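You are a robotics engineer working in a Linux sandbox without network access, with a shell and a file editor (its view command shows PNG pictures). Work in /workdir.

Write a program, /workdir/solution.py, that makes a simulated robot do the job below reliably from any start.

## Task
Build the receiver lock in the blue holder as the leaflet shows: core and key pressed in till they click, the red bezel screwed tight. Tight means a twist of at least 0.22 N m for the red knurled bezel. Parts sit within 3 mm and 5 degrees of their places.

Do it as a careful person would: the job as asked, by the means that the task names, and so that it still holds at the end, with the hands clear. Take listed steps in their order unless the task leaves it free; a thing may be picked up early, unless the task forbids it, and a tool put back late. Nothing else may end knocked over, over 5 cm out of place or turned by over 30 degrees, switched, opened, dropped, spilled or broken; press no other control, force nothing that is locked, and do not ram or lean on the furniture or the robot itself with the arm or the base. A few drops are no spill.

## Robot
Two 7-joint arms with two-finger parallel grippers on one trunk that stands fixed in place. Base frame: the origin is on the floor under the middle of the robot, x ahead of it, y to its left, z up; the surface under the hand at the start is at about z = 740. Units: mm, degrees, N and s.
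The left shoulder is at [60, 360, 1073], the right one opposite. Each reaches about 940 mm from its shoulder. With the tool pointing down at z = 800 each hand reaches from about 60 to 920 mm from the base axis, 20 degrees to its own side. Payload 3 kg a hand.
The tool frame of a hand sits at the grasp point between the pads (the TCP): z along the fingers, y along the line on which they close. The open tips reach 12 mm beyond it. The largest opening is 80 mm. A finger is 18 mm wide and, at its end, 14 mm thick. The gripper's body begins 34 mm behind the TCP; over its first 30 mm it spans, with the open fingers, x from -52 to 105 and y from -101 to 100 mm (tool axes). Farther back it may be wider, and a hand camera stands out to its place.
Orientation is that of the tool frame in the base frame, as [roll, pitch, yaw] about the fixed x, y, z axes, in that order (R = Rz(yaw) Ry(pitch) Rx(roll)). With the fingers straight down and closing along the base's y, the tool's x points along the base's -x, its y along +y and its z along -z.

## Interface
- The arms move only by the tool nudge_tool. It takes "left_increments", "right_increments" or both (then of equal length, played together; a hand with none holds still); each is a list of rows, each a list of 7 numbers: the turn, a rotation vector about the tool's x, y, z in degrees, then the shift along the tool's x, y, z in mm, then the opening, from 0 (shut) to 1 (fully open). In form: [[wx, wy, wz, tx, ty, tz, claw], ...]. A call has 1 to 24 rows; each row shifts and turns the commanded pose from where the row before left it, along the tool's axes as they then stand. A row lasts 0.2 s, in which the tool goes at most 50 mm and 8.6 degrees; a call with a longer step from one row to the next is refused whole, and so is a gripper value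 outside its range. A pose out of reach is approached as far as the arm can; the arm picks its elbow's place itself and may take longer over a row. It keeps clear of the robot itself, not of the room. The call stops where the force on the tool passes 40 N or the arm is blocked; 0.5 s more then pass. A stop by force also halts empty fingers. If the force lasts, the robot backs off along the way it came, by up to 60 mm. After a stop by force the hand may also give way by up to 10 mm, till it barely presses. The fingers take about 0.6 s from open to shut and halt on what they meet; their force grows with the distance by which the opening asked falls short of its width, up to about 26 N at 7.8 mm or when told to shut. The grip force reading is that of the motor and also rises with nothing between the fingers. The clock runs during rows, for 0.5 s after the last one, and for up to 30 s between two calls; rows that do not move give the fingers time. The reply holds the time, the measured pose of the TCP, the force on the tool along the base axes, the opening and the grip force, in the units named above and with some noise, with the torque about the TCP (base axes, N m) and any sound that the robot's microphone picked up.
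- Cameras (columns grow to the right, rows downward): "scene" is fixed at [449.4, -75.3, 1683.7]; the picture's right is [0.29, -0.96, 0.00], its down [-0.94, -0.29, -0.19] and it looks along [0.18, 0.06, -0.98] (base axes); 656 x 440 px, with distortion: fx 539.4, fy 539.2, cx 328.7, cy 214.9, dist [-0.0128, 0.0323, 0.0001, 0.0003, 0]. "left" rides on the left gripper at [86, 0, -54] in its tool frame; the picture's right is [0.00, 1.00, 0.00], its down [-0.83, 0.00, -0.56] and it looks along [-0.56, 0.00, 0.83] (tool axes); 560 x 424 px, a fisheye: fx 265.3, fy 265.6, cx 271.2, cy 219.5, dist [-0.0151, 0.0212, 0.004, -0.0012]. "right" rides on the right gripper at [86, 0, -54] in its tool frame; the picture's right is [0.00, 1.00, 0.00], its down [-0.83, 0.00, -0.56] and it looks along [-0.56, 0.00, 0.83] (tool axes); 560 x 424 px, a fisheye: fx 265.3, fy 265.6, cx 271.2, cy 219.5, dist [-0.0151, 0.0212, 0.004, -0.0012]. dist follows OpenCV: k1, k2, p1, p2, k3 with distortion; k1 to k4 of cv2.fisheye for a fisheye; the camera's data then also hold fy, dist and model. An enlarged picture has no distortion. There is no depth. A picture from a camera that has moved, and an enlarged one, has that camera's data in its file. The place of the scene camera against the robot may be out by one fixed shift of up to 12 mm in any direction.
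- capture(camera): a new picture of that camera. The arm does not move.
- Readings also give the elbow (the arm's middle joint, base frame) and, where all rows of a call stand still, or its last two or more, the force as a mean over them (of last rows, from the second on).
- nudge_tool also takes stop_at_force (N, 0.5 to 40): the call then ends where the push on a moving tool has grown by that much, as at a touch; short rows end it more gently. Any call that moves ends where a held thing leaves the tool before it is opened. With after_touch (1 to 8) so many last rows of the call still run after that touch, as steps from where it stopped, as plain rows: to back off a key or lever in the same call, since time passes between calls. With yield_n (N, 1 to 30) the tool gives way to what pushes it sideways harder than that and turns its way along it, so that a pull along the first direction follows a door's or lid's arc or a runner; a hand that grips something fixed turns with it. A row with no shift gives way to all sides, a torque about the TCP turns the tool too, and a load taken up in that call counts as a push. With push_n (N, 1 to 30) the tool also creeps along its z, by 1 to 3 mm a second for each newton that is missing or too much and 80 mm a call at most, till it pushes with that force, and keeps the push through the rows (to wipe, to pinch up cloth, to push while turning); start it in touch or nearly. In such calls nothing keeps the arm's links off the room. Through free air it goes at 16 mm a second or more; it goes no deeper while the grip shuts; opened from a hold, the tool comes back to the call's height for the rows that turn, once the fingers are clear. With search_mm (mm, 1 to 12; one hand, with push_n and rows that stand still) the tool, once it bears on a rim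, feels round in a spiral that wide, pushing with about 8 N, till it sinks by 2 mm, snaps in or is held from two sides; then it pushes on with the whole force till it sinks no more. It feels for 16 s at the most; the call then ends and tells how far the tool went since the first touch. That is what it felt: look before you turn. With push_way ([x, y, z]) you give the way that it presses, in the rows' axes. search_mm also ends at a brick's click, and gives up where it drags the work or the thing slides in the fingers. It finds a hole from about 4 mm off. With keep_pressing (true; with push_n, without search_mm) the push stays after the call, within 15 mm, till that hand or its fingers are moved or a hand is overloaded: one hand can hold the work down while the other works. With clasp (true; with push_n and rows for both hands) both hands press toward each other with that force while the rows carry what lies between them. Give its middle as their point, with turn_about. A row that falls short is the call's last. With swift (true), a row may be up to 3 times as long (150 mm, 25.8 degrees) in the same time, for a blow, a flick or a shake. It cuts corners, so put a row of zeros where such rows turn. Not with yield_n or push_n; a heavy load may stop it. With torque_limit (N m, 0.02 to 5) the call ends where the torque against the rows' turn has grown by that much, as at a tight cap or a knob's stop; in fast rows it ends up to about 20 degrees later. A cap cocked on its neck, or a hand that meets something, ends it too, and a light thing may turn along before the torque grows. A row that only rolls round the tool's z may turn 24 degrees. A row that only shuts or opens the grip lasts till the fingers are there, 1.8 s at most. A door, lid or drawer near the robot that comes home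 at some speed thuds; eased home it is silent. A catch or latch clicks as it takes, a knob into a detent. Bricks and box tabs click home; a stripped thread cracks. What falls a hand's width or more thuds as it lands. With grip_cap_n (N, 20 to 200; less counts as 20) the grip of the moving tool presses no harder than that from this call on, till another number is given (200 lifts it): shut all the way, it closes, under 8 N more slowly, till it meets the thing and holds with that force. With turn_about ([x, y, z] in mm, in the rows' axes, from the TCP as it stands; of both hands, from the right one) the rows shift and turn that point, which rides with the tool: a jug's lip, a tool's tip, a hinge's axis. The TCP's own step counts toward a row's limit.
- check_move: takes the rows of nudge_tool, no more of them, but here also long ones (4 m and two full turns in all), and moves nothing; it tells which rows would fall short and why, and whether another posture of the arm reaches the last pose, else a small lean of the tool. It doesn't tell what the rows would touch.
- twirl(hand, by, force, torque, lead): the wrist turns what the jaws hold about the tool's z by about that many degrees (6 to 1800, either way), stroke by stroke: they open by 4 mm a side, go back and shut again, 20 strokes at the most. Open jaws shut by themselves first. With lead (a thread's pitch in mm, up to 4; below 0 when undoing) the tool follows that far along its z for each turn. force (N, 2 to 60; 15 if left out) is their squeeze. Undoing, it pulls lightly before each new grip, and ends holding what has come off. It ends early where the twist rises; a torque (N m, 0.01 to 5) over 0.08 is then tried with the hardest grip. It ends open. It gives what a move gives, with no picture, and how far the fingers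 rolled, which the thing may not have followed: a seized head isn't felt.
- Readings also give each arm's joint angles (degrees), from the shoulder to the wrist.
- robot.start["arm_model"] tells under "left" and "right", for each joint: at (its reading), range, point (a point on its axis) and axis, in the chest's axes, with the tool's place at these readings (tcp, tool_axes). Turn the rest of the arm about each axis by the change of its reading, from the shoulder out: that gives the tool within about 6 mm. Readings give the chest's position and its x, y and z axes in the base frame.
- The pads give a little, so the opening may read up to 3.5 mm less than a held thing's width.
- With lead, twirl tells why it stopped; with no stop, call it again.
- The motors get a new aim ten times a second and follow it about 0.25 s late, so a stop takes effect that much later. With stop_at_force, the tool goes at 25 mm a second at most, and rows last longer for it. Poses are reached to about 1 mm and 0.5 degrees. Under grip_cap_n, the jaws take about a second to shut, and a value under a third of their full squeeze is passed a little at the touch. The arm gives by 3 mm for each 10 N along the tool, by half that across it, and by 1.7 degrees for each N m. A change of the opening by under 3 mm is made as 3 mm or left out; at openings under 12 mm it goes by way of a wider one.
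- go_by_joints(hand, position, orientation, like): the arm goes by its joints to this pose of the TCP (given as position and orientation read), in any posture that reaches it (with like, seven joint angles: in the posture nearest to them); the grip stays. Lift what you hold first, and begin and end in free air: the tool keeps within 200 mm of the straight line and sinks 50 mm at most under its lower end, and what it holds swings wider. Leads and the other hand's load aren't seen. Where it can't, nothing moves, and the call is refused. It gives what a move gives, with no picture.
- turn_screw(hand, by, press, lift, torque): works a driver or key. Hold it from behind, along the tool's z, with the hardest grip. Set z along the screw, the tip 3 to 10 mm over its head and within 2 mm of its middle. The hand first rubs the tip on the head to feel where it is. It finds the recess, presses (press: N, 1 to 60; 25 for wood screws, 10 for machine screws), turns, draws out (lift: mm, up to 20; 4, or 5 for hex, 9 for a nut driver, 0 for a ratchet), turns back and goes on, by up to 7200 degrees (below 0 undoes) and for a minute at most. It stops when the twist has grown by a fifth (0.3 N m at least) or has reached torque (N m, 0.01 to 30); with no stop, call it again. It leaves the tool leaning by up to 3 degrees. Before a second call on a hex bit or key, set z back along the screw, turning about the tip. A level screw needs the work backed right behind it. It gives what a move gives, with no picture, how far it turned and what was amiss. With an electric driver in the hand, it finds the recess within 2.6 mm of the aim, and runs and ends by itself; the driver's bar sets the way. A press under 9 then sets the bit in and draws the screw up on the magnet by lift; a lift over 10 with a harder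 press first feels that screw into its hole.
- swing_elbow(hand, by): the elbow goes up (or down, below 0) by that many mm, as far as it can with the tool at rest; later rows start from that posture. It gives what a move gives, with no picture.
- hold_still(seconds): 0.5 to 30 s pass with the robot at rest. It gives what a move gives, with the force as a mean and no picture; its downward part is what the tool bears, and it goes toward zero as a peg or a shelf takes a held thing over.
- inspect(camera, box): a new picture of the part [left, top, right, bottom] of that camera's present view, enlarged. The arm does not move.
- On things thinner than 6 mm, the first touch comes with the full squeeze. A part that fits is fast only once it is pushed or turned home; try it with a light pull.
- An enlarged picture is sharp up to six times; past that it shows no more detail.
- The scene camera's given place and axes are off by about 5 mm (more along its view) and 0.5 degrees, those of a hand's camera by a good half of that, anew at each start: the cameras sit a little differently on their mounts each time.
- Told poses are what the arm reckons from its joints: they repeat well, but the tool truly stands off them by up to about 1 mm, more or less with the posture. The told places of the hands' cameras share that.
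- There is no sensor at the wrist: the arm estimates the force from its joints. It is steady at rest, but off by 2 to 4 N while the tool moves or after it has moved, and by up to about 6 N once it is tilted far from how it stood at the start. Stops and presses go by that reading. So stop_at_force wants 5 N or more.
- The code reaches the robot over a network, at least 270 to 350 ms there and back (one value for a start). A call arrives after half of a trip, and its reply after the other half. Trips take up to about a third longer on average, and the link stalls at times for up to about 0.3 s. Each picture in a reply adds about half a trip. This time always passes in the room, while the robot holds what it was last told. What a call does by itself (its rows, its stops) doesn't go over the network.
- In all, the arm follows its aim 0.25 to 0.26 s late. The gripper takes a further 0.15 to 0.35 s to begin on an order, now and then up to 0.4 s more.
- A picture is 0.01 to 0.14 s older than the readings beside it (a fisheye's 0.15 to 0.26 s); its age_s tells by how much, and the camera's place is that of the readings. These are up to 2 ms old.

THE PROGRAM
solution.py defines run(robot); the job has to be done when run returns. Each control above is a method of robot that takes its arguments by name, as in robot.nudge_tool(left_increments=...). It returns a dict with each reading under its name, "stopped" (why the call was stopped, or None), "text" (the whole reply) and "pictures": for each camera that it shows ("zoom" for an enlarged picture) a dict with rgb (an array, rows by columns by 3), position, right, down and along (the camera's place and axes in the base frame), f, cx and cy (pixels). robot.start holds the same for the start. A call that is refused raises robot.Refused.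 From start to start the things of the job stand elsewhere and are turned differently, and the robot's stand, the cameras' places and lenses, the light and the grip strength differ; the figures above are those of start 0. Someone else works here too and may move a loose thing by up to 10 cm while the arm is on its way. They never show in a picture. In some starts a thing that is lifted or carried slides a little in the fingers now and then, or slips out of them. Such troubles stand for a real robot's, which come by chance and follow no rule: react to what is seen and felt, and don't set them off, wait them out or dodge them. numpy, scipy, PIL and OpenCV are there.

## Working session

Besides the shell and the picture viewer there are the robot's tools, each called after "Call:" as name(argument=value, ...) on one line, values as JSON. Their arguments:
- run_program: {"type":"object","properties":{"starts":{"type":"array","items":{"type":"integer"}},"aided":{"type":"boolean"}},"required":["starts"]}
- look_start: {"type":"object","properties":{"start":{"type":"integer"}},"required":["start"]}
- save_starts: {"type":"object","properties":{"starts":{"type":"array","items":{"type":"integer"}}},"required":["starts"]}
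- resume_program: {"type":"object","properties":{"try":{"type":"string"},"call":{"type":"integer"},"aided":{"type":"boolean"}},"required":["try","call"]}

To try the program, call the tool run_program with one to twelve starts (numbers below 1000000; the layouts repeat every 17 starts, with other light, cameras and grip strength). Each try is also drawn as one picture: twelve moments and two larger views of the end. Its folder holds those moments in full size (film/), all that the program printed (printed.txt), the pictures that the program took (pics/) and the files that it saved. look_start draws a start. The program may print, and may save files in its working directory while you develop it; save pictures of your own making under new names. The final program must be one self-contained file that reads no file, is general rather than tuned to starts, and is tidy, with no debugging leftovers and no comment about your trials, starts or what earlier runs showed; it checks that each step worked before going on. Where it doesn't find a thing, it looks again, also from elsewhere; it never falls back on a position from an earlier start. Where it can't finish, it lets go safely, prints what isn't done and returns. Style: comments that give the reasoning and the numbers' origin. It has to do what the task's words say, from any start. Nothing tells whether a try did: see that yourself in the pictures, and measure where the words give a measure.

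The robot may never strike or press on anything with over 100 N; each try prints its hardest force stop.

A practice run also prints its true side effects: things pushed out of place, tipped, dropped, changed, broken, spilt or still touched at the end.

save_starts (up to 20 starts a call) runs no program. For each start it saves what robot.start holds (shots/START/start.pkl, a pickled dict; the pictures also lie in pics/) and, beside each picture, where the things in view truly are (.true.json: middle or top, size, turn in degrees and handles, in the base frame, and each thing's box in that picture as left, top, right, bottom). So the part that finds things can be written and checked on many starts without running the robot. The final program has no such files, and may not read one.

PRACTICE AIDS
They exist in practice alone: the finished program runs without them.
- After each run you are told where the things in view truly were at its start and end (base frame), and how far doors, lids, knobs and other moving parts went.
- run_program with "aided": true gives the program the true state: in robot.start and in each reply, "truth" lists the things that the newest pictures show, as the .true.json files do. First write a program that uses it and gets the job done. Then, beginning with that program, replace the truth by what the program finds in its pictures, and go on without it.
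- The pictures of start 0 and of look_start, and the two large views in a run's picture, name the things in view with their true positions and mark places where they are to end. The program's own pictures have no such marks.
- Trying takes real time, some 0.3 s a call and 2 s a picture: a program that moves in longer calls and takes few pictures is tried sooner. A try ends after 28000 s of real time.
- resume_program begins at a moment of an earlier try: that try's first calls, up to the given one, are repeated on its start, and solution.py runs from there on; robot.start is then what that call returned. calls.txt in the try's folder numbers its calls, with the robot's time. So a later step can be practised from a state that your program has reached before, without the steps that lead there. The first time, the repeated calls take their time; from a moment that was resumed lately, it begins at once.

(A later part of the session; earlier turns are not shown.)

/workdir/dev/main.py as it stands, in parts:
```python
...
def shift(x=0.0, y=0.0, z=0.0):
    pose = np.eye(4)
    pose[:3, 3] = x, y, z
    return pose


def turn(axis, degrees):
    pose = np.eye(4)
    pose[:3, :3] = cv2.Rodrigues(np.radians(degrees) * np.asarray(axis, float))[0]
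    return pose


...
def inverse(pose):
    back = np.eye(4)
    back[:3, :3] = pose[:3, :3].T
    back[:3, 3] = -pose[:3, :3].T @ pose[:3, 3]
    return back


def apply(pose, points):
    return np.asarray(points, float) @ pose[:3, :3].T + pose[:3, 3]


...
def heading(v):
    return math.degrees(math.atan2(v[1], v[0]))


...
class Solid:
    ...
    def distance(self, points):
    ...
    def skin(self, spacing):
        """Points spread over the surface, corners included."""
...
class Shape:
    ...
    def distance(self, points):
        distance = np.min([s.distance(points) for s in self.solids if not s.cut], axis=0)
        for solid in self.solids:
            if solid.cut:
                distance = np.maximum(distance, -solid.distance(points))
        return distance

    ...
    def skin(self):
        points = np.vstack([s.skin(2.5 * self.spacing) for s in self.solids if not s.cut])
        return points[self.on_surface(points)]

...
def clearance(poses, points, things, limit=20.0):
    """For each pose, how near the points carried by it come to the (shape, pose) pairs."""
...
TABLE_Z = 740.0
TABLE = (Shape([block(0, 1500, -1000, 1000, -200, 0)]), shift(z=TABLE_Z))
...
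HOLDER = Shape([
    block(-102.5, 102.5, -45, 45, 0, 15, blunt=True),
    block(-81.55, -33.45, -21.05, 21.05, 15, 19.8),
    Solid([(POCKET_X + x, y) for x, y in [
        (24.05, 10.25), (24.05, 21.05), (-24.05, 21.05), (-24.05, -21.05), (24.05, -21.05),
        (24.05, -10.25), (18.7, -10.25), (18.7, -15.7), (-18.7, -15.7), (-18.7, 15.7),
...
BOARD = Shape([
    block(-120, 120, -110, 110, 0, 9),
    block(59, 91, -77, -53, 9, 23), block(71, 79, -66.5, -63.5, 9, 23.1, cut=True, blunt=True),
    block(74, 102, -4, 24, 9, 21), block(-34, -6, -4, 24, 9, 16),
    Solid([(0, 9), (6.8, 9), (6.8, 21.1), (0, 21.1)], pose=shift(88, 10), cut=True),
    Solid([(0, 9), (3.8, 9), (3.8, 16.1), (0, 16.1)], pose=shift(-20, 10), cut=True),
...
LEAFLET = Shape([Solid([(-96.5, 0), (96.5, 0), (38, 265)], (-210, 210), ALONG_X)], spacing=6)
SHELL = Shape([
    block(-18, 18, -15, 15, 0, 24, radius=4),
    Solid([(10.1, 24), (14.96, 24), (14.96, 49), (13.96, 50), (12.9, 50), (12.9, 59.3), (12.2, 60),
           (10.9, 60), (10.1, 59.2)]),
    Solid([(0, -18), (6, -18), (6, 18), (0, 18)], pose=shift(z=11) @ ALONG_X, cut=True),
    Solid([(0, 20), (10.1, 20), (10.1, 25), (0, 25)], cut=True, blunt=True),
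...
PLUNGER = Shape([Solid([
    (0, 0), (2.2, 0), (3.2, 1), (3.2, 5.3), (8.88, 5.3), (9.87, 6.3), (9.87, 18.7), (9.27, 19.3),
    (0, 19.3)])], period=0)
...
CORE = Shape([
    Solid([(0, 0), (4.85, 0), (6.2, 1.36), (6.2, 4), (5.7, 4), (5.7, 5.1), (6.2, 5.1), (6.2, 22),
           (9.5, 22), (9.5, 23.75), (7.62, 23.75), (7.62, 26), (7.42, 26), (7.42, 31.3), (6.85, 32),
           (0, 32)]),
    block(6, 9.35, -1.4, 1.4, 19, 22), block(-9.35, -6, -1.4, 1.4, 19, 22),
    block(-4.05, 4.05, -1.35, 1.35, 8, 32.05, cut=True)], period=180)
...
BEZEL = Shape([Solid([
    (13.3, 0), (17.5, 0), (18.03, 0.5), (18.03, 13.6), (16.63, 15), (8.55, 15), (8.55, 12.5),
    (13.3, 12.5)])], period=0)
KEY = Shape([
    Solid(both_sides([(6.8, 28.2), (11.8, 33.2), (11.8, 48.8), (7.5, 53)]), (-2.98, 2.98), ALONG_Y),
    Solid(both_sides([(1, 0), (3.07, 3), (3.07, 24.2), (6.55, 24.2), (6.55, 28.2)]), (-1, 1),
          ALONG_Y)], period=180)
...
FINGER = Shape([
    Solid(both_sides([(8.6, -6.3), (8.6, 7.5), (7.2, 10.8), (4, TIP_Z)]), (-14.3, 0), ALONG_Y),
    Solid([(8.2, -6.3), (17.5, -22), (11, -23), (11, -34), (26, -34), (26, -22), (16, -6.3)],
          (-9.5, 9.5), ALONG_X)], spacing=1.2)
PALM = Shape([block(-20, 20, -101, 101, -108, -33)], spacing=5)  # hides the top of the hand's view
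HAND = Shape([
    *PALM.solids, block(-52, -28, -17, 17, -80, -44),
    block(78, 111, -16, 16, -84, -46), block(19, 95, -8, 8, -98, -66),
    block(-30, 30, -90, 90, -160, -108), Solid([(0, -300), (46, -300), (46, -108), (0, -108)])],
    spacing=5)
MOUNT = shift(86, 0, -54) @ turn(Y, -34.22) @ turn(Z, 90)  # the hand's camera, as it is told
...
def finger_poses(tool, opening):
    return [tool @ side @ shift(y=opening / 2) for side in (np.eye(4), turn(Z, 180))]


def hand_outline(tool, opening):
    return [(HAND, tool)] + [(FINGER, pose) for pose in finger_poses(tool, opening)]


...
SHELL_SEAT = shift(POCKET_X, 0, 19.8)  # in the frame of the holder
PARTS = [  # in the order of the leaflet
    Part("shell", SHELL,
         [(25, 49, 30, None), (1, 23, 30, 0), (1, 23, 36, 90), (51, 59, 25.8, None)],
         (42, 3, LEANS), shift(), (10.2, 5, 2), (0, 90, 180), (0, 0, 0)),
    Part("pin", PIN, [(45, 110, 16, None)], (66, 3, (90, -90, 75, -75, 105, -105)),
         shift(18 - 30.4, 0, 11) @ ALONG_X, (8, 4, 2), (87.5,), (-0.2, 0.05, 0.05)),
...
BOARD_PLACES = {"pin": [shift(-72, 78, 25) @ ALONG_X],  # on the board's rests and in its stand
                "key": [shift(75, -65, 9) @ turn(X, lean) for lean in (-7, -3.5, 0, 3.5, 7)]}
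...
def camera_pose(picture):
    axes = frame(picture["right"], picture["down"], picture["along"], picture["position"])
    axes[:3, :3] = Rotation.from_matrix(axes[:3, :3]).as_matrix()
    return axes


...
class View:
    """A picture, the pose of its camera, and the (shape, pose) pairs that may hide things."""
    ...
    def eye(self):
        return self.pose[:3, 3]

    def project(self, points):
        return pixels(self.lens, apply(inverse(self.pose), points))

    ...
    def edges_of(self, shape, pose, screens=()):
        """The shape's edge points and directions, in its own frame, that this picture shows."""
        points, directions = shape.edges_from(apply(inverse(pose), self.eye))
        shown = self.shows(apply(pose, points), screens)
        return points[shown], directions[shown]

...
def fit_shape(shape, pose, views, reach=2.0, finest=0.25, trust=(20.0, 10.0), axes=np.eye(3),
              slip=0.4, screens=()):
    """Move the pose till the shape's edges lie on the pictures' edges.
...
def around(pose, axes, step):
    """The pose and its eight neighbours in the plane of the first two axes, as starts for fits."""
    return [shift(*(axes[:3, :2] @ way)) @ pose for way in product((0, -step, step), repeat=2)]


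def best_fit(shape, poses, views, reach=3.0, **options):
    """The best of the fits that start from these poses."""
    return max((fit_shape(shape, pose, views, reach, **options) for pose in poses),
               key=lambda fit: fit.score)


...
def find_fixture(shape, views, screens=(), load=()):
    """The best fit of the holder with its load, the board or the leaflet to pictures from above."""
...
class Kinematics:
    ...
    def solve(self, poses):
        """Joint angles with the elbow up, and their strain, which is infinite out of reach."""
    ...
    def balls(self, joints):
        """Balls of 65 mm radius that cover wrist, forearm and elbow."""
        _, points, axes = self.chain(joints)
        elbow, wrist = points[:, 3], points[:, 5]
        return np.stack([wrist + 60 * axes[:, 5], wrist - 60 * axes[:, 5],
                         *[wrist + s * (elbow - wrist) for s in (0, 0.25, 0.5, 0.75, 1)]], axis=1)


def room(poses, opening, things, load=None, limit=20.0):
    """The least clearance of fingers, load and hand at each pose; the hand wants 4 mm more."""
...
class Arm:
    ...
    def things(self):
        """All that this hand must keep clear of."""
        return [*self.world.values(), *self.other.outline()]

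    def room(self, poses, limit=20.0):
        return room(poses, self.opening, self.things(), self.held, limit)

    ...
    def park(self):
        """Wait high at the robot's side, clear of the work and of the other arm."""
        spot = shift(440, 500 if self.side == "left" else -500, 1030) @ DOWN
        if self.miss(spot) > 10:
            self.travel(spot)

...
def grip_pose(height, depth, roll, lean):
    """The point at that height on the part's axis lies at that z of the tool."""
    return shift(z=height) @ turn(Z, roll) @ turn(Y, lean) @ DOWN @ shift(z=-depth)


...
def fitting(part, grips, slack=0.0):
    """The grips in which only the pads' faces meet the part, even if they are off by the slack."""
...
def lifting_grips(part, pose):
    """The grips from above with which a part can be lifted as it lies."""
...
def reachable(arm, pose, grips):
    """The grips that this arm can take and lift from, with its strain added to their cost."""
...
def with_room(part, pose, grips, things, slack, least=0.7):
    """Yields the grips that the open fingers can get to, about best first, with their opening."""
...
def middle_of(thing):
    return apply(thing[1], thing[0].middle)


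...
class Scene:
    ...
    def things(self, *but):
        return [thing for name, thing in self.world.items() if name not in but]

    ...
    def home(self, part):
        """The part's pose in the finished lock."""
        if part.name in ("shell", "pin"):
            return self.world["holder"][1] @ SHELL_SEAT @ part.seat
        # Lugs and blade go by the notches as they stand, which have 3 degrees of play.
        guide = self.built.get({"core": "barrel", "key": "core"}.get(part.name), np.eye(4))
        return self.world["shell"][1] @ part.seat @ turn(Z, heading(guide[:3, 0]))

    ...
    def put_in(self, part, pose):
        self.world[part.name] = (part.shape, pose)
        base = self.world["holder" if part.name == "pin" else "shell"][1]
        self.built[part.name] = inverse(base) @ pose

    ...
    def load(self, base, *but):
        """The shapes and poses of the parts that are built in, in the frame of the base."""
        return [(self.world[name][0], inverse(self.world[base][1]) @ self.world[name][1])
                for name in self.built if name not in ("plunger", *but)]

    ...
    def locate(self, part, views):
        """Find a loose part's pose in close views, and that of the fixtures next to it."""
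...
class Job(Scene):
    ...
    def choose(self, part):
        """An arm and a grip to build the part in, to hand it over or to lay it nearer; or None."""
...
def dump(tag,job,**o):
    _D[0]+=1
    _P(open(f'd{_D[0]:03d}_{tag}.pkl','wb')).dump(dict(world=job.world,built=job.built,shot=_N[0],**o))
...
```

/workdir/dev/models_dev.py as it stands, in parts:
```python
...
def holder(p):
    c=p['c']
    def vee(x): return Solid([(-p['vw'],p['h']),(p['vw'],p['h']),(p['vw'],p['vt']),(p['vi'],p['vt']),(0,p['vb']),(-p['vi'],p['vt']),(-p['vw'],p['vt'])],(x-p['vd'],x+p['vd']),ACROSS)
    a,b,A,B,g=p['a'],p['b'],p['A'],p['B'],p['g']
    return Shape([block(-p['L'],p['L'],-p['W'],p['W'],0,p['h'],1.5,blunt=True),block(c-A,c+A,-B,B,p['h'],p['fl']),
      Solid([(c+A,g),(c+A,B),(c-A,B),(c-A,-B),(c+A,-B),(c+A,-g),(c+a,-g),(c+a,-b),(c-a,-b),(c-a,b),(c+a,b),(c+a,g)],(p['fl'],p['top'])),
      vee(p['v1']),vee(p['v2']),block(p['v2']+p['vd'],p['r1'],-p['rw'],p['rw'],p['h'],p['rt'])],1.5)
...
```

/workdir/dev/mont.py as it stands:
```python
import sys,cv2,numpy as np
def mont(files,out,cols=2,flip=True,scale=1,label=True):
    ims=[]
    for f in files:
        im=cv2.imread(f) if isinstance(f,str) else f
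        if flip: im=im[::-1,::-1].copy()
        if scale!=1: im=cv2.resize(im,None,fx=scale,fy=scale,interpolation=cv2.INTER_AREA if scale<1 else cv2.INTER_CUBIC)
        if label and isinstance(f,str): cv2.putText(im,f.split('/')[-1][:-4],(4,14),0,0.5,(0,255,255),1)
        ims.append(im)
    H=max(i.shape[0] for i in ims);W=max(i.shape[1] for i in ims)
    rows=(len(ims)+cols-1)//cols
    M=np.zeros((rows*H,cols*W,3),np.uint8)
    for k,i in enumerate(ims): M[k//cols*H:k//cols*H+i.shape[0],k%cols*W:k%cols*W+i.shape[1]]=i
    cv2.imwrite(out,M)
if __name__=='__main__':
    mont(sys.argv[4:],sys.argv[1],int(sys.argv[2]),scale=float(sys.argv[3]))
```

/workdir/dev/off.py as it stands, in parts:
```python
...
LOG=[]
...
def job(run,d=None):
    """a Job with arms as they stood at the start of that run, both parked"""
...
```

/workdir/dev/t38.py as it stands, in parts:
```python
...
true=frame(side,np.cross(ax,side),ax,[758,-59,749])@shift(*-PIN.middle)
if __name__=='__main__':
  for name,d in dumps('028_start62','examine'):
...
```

View /tmp/m.png

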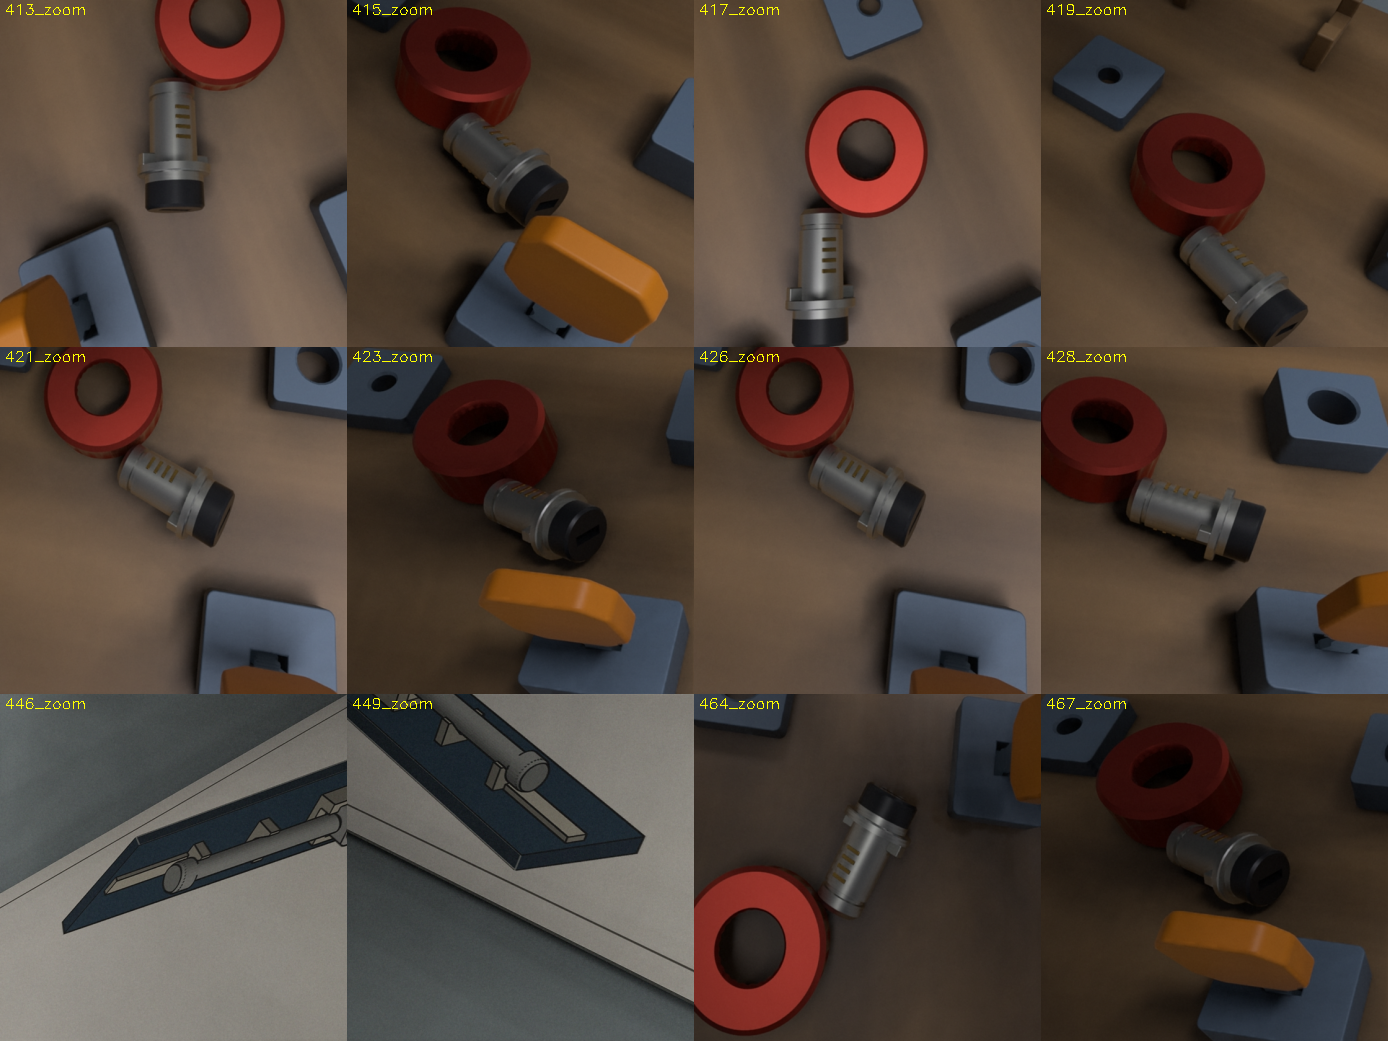

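```bash
cd /workdir/dev; cat > pics.py <<'E'
"""views from the saved pictures of an unaided run"""
import json,cv2
from off import *
def view(run,name):
    b=f'/workdir/runs/{run}/pics/{name}'
    p=json.load(open(b+'.json')); p['rgb']=cv2.imread(b+'.png')[:,:,::-1].copy()
    pose=camera_pose(p); v=View(p,pose); v.tool=pose@inverse(MOUNT); v.screens=[(PALM,v.tool)]
    return v
def draw(v,things,out=None):
    im=v.rgb[:,:,::-1].copy()
    for sh,po in things:
        pts,_=v.edges_of(sh,po)
        for u in v.project(apply(po,pts)): cv2.circle(im,(int(u[0]),int(u[1])),1,(0,255,0),-1)
    if out: cv2.imwrite(out,im)
    return im
P={p.name:p for p in PARTS}
E
cat > t58.py <<'E'
from pics import *
import time,pickle
run='040_start106'
j=job('039_start95'); j.world.clear(); j.world['table']=TABLE
vs=[view(run,n+'_zoom') for n in ('421','423')]
wide=[view(run,n+'_zoom') for n in ('439','440','441','442')]
print(TABLE_Z)
b=find_fixture(BOARD,wide,[]); print(b.share,b.pose[:3,3],heading(b.pose[:3,0]))
b=fit_shape(BOARD,b.pose,vs,6,0.6,trust=((0.1,0.1,1),5)); print(b.share,b.pose[:3,3],heading(b.pose[:3,0]))
j.world['board']=(BOARD,b.pose)
j.world['leaflet']=(LEAFLET,shift(913,-105,TABLE_Z)@turn(Z,-2))
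j.world['key']=(KEY,b.pose@BOARD_PLACES['key'][2])
j.world['bezel']=(BEZEL,shift(631,92,749)); j.world['core']=(CORE,shift(604,71,757)@turn(Y,81)@shift(z=-16))
for n in ('bezel','core','key'):
    try: j.locate(P[n],vs)
    except Exception as e: print(e)
    print(n,middle_of(j.world[n]),j.world[n][1][:3,2],LOG[-1:])
from mont import mont
mont([draw(v,j.things('table','leaflet')) for v in vs],'/tmp/m.png',2)
pickle.dump({k:v[1] for k,v in j.world.items()},open('/tmp/w106.pkl','wb'))
part=P['core']; pose=j.world['core'][1]
t=time.time(); print(j.choose(part),time.time()-t)
g=lifting_grips(part,pose); print(len(g))
for arm in j.arms:
    r=reachable(arm,pose,g); print(arm.side,len(r))
    for but in ((),('key',),('bezel',),('board',),('key','bezel')):
        w=list(with_room(part,pose,r,j.things('core',*but),1.2)); print(but,len(w),[round(x.cost,1) for x in w[:3]])
print(len(fitting(part,g,1.2)))
E
python3 t58.py
```

```text
740.0Traceback (most recent call last):
  File "/workdir/dev/t58.py", line 8, in <module>
    b=find_fixture(BOARD,wide,[]); print(b.share,b.pose[:3,3],heading(b.pose[:3,0]))
  File "/workdir/dev/main.py", line 889, in find_fixture
    return max((fit_shape(fine, fit.pose, views, reach=6, finest=0.8, **level) for fit in fits[:4]),
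               key=lambda fit: fit.score)
ValueError: max() iterable argument is empty
```

View /tmp/m.png

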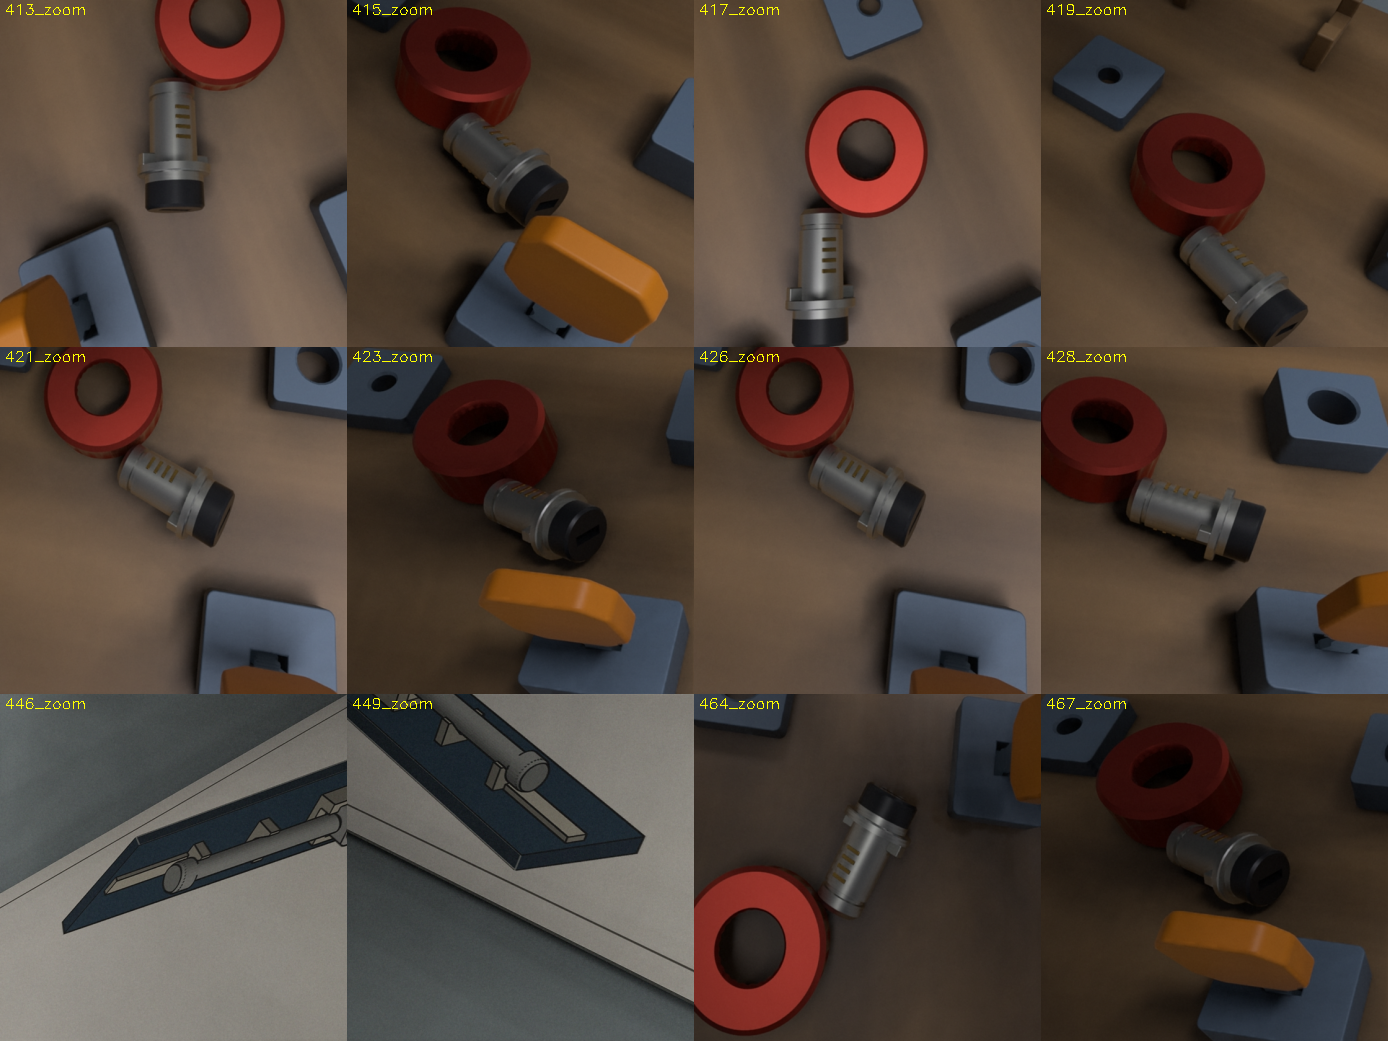

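```bash
cd /workdir/dev; python3 - <<'E'
s=open('t58.py').read()
s=s.replace("b=find_fixture(BOARD,wide,[]); print(b.share,b.pose[:3,3],heading(b.pose[:3,0]))\nb=fit_shape(BOARD,b.pose,vs,6,0.6,trust=((0.1,0.1,1),5))","b0=shift(642,113,TABLE_Z)@turn(Z,-98)\nb=best_fit(BOARD,around(b0,b0,5),vs,6,finest=0.6,trust=((0.1,0.1,1),5))")
open('t58.py','w').write(s)
E
python3 t58.py
```

```text
740.0
0.7320519973764055 [646.21 113.66 741.46] -98.20648401249777
bezel [635.2   93.1  757.79] [-0. -0.  1.] [('examined', 'bezel', np.float64(0.6961925510365556), array([635.2 ,  93.1 , 757.79]), array([-0., -0.,  1.]))]
core [607.87  71.46 759.07] [-0.46 -0.87  0.16] [('examined', 'core', np.float64(0.5889697346902708), array([607.87,  71.46, 759.07]), array([-0.46, -0.87,  0.16]))]
key [569.1   49.68 775.04] [-0.12  0.05  0.99] [('examined', 'key', np.float64(0.660150648442847), array([569.1 ,  49.68, 775.04]), array([-0.12,  0.05,  0.99]))]Traceback (most recent call last):
  File "/workdir/dev/t58.py", line 22, in <module>
    t=time.time(); print(j.choose(part),time.time()-t)
                         ~~~~~~~~^^^^^^
  File "/workdir/dev/main.py", line 2007, in choose
    final = {arm: self.seatable(arm, part, pose) for arm in self.arms}
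                  ~~~~~~~~~~~~~^^^^^^^^^^^^^^^^^
  File "/workdir/dev/main.py", line 1994, in seatable
    for grip, cost in zip(grips, self.seatings(arm, part, grips)[0]) if cost < np.inf]
                                 ~~~~~~~~~~~~~^^^^^^^^^^^^^^^^^^
  File "/workdir/dev/main.py", line 1976, in seatings
    tools = (self.seat(part) @ rolls @ np.array([grip.pose for grip in grips])[:, None])
             ~~~~~~~~~^^^^^^
  File "/workdir/dev/main.py", line 1694, in seat
    return self.home(part) @ shift(z=PIN_STROKE if part.name == "pin" else 0)
           ~~~~~~~~~^^^^^^
  File "/workdir/dev/main.py", line 1690, in home
    return self.world["shell"][1] @ part.seat @ turn(Z, heading(guide[:3, 0]))
           ~~~~~~~~~~^^^^^^^^^
KeyError: 'shell'
```

View /tmp/m.png

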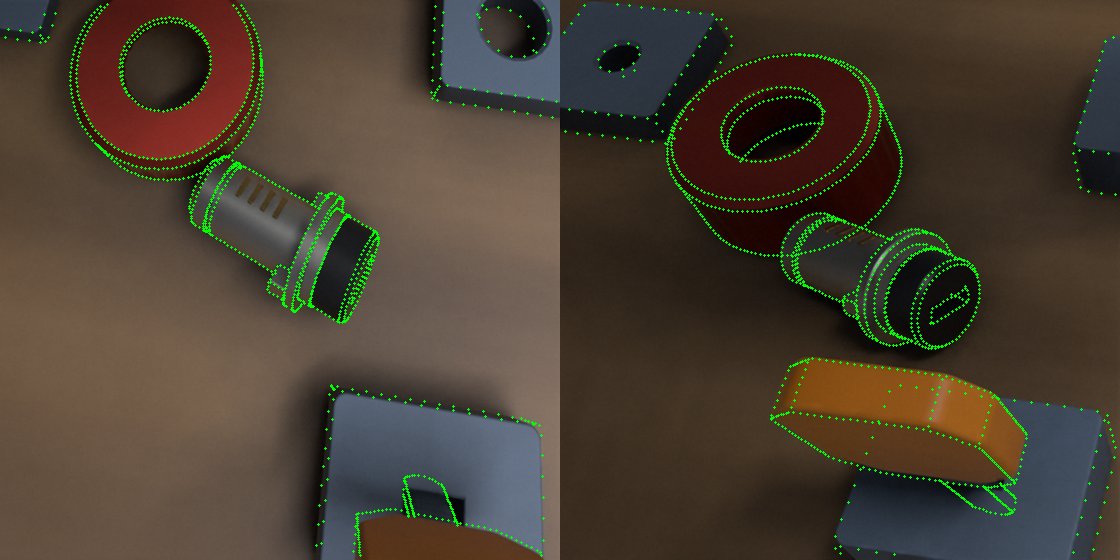

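```bash
cd /workdir/dev; cat > t59.py <<'E'
from pics import *
import time,pickle
def make(w,holder,built):
    j=job('039_start95'); j.world.clear(); j.world['table']=TABLE
    S=dict(board=BOARD,leaflet=LEAFLET,**{p.name:p.shape for p in PARTS})
    j.world.update({k:(S[k],v) for k,v in w.items() if k!='table'})
    j.world['holder']=(HOLDER,holder); j.world['shell']=(SHELL,holder@SHELL_SEAT)
    for n in built: j.put_in(P[n],j.home(P[n]))
    return j
if __name__=='__main__':
    j=make(pickle.load(open('/tmp/w106.pkl','rb')),shift(638,-205,TABLE_Z)@turn(Z,18),['shell','pin','plunger','barrel'])
    part=P['core']; pose=j.world['core'][1]
    t=time.time(); print(j.choose(part),time.time()-t)
    g=lifting_grips(part,pose); print(len(g),len(fitting(part,g,1.2)),len(fitting(part,g,0)))
    for arm in j.arms:
        r=reachable(arm,pose,g); print(arm.side,len(r))
        for but in ((),('key',),('bezel',),('board',),('key','bezel')):
          for slack in (1.2,0):
            w=list(with_room(part,pose,r,j.things('core',*but),slack)); print(but,slack,len(w),[round(float(x.cost),1) for x in w[:3]])
E
python3 t59.py
```

```text
None 12.847133874893188
4562 1084 1358
right 3075
() 1.2 0 []
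() 0 0 []
('key',) 1.2 0 []
('key',) 0 0 []
('bezel',) 1.2 39 [1.7, 0.7, 0.8]
('bezel',) 0 44 [1.7, 2.2, 0.7]
('board',) 1.2 8 [4.4, 4.7, 4.2]
('board',) 0 19 [3.6, 3.2, 3.4]
('key', 'bezel') 1.2 52 [1.7, 0.7, 0.8]
('key', 'bezel') 0 60 [1.7, 2.2, 0.7]
left 4487
() 1.2 0 []
() 0 0 []
('key',) 1.2 0 []
('key',) 0 0 []
('bezel',) 1.2 45 [0.7, 0.7, 1.7]
('bezel',) 0 50 [0.7, 0.7, 0.8]
('board',) 1.2 14 [3.7, 3.7, 3.8]
('board',) 0 43 [2.8, 2.8, 3.9]
('key', 'bezel') 1.2 57 [0.7, 0.7, 1.7]
('key', 'bezel') 0 65 [0.7, 0.7, 0.8]
```

```bash
cd /workdir; sed -n '130,235p' runs/040_start103/calls.txt | awk '{printf "%s:%.1f:%s ", $1,$2,substr($4,1,1)} END{print ""}'; ls runs/040_start103/pics | grep png | sed 's/_zoom.png//' | tr '\n' ' '; ls runs/040_start103/film
```

```text
130:294.6:n 131:296.1:n 132:298.2:n 133:301.3:g 134:301.8:i 135:304.9:n 136:308.5:g 137:310.1:n 138:312.8:n 139:314.4:n 140:315.9:n 141:320.4:n 142:324.4:n 143:325.6:n 144:327.3:n 145:329.3:n 146:331.0:n 147:331.4:i 148:344.8:g 149:346.5:n 150:350.9:g 151:351.3:i 152:353.4:n 153:354.6:n 154:355.0:i 155:357.3:n 156:359.0:n 157:360.8:n 158:362.3:n 159:363.5:n 160:365.2:n 161:367.6:n 162:367.9:i 163:371.1:n 164:374.8:g 165:378.1:g 166:379.9:n 167:380.2:i 168:382.4:n 169:386.8:g 170:388.5:n 171:388.8:i 172:391.0:n 173:392.4:n 174:392.7:i 175:395.2:n 176:397.1:n 177:398.8:n 178:400.2:n 179:401.5:n 180:403.1:n 181:404.9:n 182:406.4:n 183:409.0:n 184:411.7:n 185:412.1:i 186:416.8:g 187:422.1:g 188:423.8:n 189:424.1:i 190:428.4:n 191:429.9:n 192:431.3:n 193:431.7:i 194:435.4:n 195:436.7:n 196:438.0:n 197:440.9:n 198:442.2:n 199:443.9:n 200:445.4:n 201:447.1:n 202:447.4:i 203:452.7:g 204:456.5:g 205:456.8:i 206:461.0:g 207:461.4:i 208:467.9:n 209:470.0:n 210:470.4:i 211:473.0:n 212:474.2:n 213:474.6:i 214:477.5:n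 215:479.4:n 216:481.1:n 217:482.5:n 218:483.8:n 219:485.4:n 220:487.6:n 221:488.0:i 222:491.4:n 223:491.8:i 224:496.4:n 225:498.1:n 226:499.5:n 227:499.9:i 228:504.3:n 229:505.6:n 230:506.8:n 231:510.7:n 232:511.9:n 233:513.4:n 234:514.9:n 235:518.1:g 
000_left.png 000_right.png 000_scene.png 002 005 009_right.png 010 011 012 013 018_left.png 019 020 021 022 025 027 030 032 036 040 050 053 054 056 061 075 077 081 083 086 090 093 102 109 112 125 127 131 134 143 145 150 162 177 182 185 193 200 204 208 220 224 228 238 241 244 247 250 259 261 265 275 278 282 290 299 301 304 307 316 319 322 325 337 341 342 344 348 365 368 370 374 377 386 389 394 404 406 408 413 416 424 426 430 441 445 460 464 474 478 480 484 487 495 498 502 517 00_0s.png
01_32s.png
02_105s.png
03_133s.png
04_196s.png
05_252s.png
06_351s.png
07_435s.png
08_604s.png
09_745s.png
10_1024s.png
11_1105s.png
```

View /workdir/runs/040_start103/film.png

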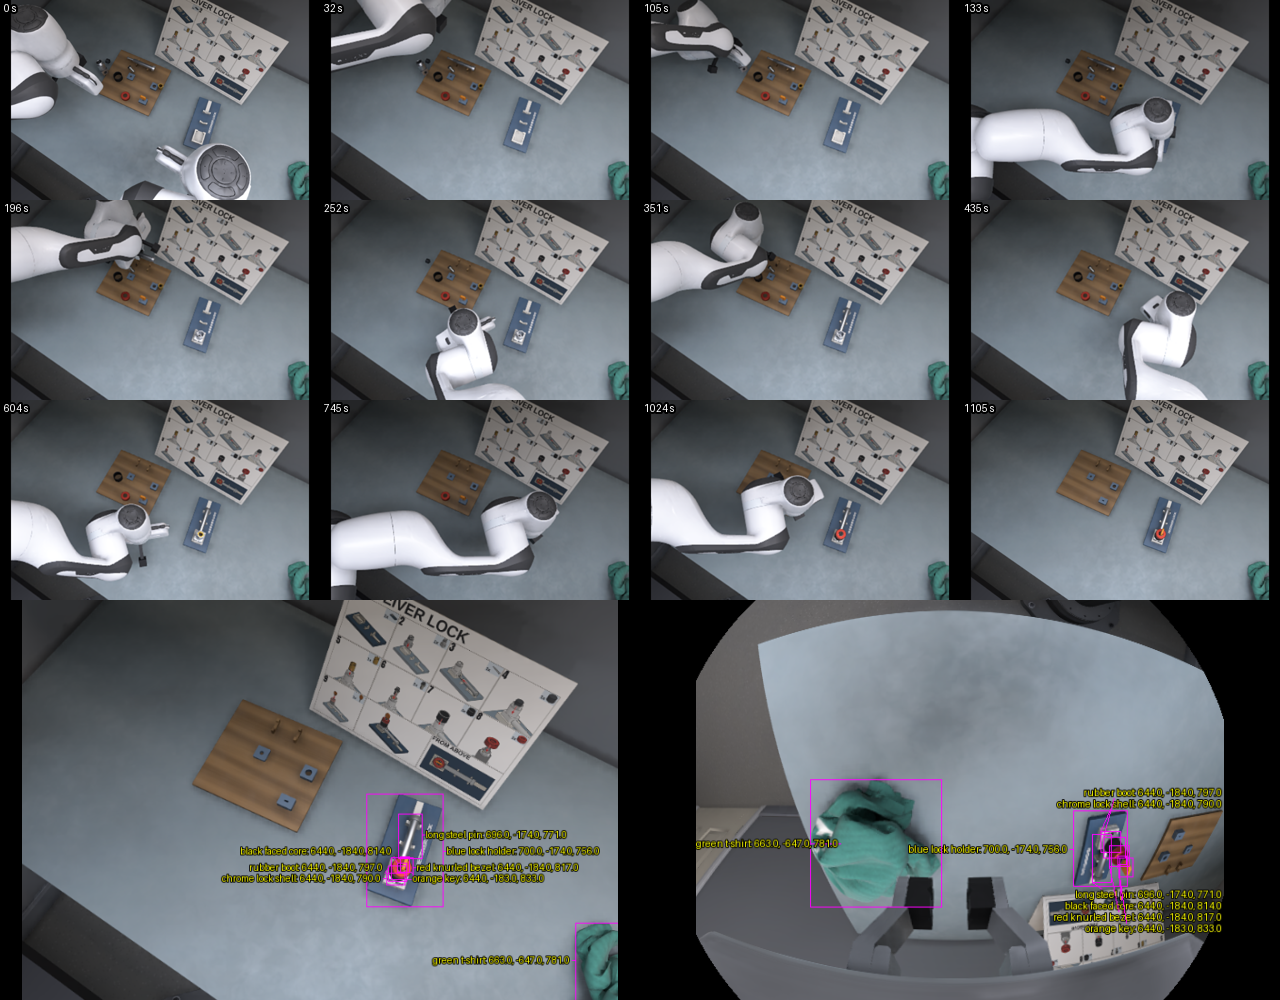

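```bash
cd /workdir/runs/040_start103/pics; python3 /workdir/dev/mont.py /tmp/m.png 3 0.8 193_zoom.png 200_zoom.png 204_zoom.png 208_zoom.png 220_zoom.png 224_zoom.png; cat 200_zoom.json 208_zoom.json 220_zoom.json
```

```text
(no output)
```

View /tmp/m.png

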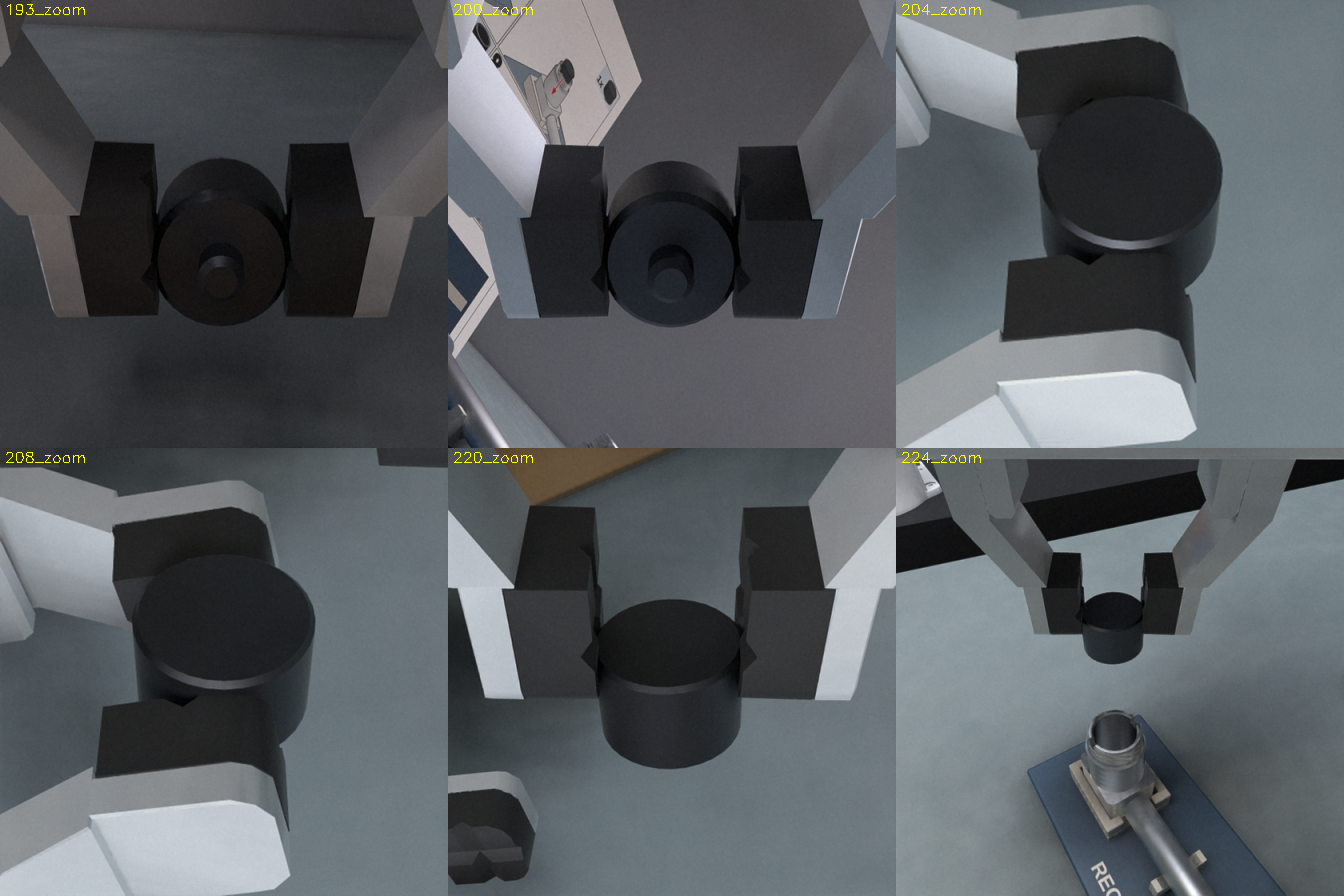

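```bash
cd /workdir/dev; cat > t60.py <<'E'
from pics import *
run='040_start103'
g=view(run,'200_zoom').tool; t=view(run,'220_zoom').tool
print(g,t,inverse(g)@t,sep='\n')
things=hand_outline(t,19.7)
for back in range(0,71,5):
    p=g@shift(z=-back)
    tips=np.vstack([apply(q,FINGER.skin) for q in finger_poses(np.eye(4),28.7)])
    d=HAND.distance(apply(inverse(t)@p,HAND.skin)); k=d.argmin()
    print(back,clearance(p,tips,things,30),clearance(p,HAND.skin,things,30),HAND.skin[k],apply(inverse(t)@p,HAND.skin[k]))
E
python3 t60.py; grep -h -i "other arm" /workdir/runs/*/printed.txt /workdir/runs/*/log.txt 2>/dev/null| cut -c1-200 | sort | uniq -c; grep -l -i "other arm" /workdir/runs/*/*.txt
```

```text
[[ -0.87   0.5   -0.   540.08]
 [  0.17   0.3   -0.94  -0.24]
 [ -0.47  -0.81  -0.34 850.07]
 [  0.     0.     0.     1.  ]]
[[ -0.51   0.18  -0.84 584.62]
 [ -0.32   0.87   0.37  -8.47]
 [  0.8    0.45  -0.39 877.13]
 [  0.     0.     0.     1.  ]]
[[  0.01  -0.21   0.98 -52.68]
 [ -1.    -0.02   0.    -2.27]
 [  0.02  -0.98  -0.21  -1.63]
 [  0.     0.     0.     1.  ]]
0 [30.] [16.11] [-52. -17. -44.] [13.81 41.57  9.71]
5 [30.] [21.11] [-52. -17. -44.] [13.7  46.45 10.78]
10 [30.] [26.11] [-52. -17. -44.] [13.59 51.33 11.85]
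15 [30.] [30.] [-52. -17. -44.] [13.48 56.22 12.92]
20 [30.] [30.] [-52. -17. -44.] [13.37 61.1  14.  ]
25 [30.] [30.] [-52. -17. -44.] [13.26 65.98 15.07]
30 [30.] [30.] [-52. -17. -44.] [13.15 70.86 16.14]
35 [30.] [30.] [-52. -17. -44.] [13.04 75.75 17.21]
40 [30.] [30.] [-52. -17. -44.] [12.94 80.63 18.28]
45 [30.] [30.] [-52. -17. -44.] [12.83 85.51 19.36]
50 [30.] [30.] [-52. -17. -44.] [12.72 90.39 20.43]
55 [30.] [30.] [-52. -17. -44.] [12.61 95.28 21.5 ]
60 [30.] [30.] [-52. -17. -44.] [ 12.5  100.16  22.57]
65 [30.] [30.] [-52. -17. -44.] [ 12.39 105.04  23.64]
70 [30.] [30.] [-52.    11.33 -44.  ] [-16.04 109.28  24.79]
      1 plunger: stopped in row 3 (left hand): the force on the tool passed its limit at 47 N (the readings are from after the stop) (hand on the other arm); the commanded pose is now the measured one
/workdir/runs/022_start12/out.txt
/workdir/runs/040_start103/printed.txt
```

```bash
cd /workdir/dev; sed -i "s/t=view(run,'220_zoom').tool/t=view(run,'208_zoom').tool@shift(z=30)/" t60.py; python3 t60.py; grep -i -B3 -A3 "other arm" /workdir/runs/022_start12/out.txt | cut -c1-250
```

```text
[[ -0.87   0.5   -0.   540.08]
 [  0.17   0.3   -0.94  -0.24]
 [ -0.47  -0.81  -0.34 850.07]
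 [  0.     0.     0.     1.  ]]
[[ -0.51   0.18  -0.84 555.1 ]
 [ -0.29   0.89   0.36 -10.62]
 [  0.81   0.43  -0.4  854.01]
 [  0.     0.     0.     1.  ]]
[[  0.01  -0.2    0.98 -16.65]
 [ -1.     0.     0.01   1.2 ]
 [ -0.    -0.98  -0.2    8.38]
 [  0.     0.     0.     1.  ]]
0 [5.25] [8.74] [-52. -17. -44.] [ 17.94  58.42 -24.26]
5 [5.29] [9.74] [-52. -17. -44.] [ 17.96  63.32 -23.26]
10 [5.21] [10.75] [-52. -17. -44.] [ 17.97  68.22 -22.25]
15 [5.53] [11.76] [-52. -17. -44.] [ 17.98  73.12 -21.24]
20 [5.91] [12.77] [-52. -17. -44.] [ 18.    78.01 -20.23]
25 [6.29] [13.78] [-52. -17. -44.] [ 18.01  82.91 -19.22]
30 [7.19] [14.79] [-52. -17. -44.] [ 18.02  87.81 -18.21]
35 [9.71] [15.79] [-52. -17. -44.] [ 18.04  92.71 -17.21]
40 [13.63] [16.8] [-52. -17. -44.] [ 18.05  97.6  -16.2 ]
45 [17.87] [17.87] [-52. -17. -44.] [ 18.06 102.5  -15.19]
50 [22.32] [19.88] [-52. -17. -44.] [ 18.08 107.4  -14.18]
55 [26.96] [22.82] [-52. -17. -44.] [ 18.09 112.29 -13.17]
60 [30.] [26.39] [-52. -17. -44.] [ 18.1  117.19 -12.16]
65 [30.] [30.] [-52. -17. -44.] [ 18.12 122.09 -11.16]
70 [30.] [30.] [-52. -17. -44.] [ 18.13 126.99 -10.15]
[ 381] at grip [ 0.   -0.59  0.32] [-1.3 -0.1  1.4]
[ 383] closed 15.4 33.8 [ 1.4  1.3 -0.1]
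[ 387] call nudge_tool left 179.8 None stopped in row 3 (left hand): the force on the tool passed its limit at 63 N (the readings are from after the 
pin: stopped in row 3 (left hand): the force on the tool passed its limit at 63 N (the readings are from after the stop) (hand on the other arm); the commanded pose is now the measured one
[ 388] TROUBLE [([542.0, 5.0, 913.0], 159, -75.0)]
[ 393] held 0.13 0.1 [0.16 0.14 0.45] [0.   0.69 1.12] 15.4 33.8
    s021_held c96
```

```bash
cd /workdir/dev; cat > t61.py <<'E'
from t59 import *
run='040_start103'
g=view(run,'200_zoom').tool@shift(z=-45); t=view(run,'208_zoom').tool@shift(z=30)
j=make(dict(board=shift(713,154,740)@turn(Z,-84),leaflet=shift(969,-61,740)),shift(700,-174,740)@turn(Z,11),['shell','pin'])
def setarm(a,p,op):
    a.readings[a.side+'_position']=p[:3,3].tolist(); a.readings[a.side+'_orientation']=Rotation.from_matrix(p[:3,:3]).as_euler('xyz',degrees=True).tolist()
    a.readings[a.side+'_joint angles']=a.kinematics.solve(p)[0][0].tolist(); a.readings[a.side+'_opening']=op
R,L=j.arms
setarm(R,t,19.7); setarm(L,g,28.7); R.held=(PLUNGER,inverse(grip_pose(15.5,9,0,0)))
print(R.joints,L.joints)
def move(*poses,**k):
    print('move',[p[:3,3]-g[:3,3] for p in poses])
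    route=[L.pose,*poses]
    for p,q in zip(route,route[1:]):
        for s in np.linspace(0,1,11):
            x=shift(*(s*(q-p)[:3,3]))@p
            jo=L.kinematics.solve(x)[0]
            bl=L.kinematics.balls(jo)[0]; br=R.kinematics.balls(R.joints)[0]
            print(x[:3,3]-g[:3,3],L.room(x,60),'balls',np.linalg.norm(bl[:,None]-br,axis=2).min().round(),'hand-balls',np.linalg.norm(apply(x,HAND.skin)[:,None]-br,axis=2).min().round(), np.linalg.norm(apply(t,HAND.skin)[:,None]-bl,axis=2).min().round())
    raise SystemExit
L.move=move
L.park()
E
python3 t61.py
```

```text
[ 20.23  58.22   1.15  69.13  41.04 106.01   7.66] [ 16.18  27.35   2.86 126.03  96.77  62.62 -91.77]
move [array([ 0.08, 65.73, 24.07]), array([ 0.08, 65.73, 24.07])]
[0. 0. 0.] [13.87] balls 304.0 hand-balls 214.0 181.0
[0.01 6.57 2.41] [16.96] balls 310.0 hand-balls 217.0 188.0
[ 0.02 13.15  4.81] [21.64] balls 316.0 hand-balls 220.0 194.0
[ 0.03 19.72  7.22] [27.19] balls 322.0 hand-balls 224.0 201.0
[ 0.03 26.29  9.63] [33.24] balls 328.0 hand-balls 227.0 208.0
[ 0.04 32.87 12.03] [39.57] balls 334.0 hand-balls 231.0 214.0
[ 0.05 39.44 14.44] [46.09] balls 341.0 hand-balls 235.0 221.0
[ 0.06 46.01 16.85] [52.71] balls 347.0 hand-balls 239.0 228.0
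[ 0.07 52.59 19.26] [58.41] balls 353.0 hand-balls 243.0 234.0
[ 0.08 59.16 21.66] [60.] balls 359.0 hand-balls 248.0 241.0
[ 0.08 65.73 24.07] [60.] balls 366.0 hand-balls 252.0 248.0
[ 0.08 65.73 24.07] [60.] balls 366.0 hand-balls 252.0 248.0
[ 0.08 65.73 24.07] [60.] balls 366.0 hand-balls 252.0 248.0
[ 0.08 65.73 24.07] [60.] balls 366.0 hand-balls 252.0 248.0
[ 0.08 65.73 24.07] [60.] balls 366.0 hand-balls 252.0 248.0
[ 0.08 65.73 24.07] [60.] balls 366.0 hand-balls 252.0 248.0
[ 0.08 65.73 24.07] [60.] balls 366.0 hand-balls 252.0 248.0
[ 0.08 65.73 24.07] [60.] balls 366.0 hand-balls 252.0 248.0
[ 0.08 65.73 24.07] [60.] balls 366.0 hand-balls 252.0 248.0
[ 0.08 65.73 24.07] [60.] balls 366.0 hand-balls 252.0 248.0
[ 0.08 65.73 24.07] [60.] balls 366.0 hand-balls 252.0 248.0
[ 0.08 65.73 24.07] [60.] balls 366.0 hand-balls 252.0 248.0
```

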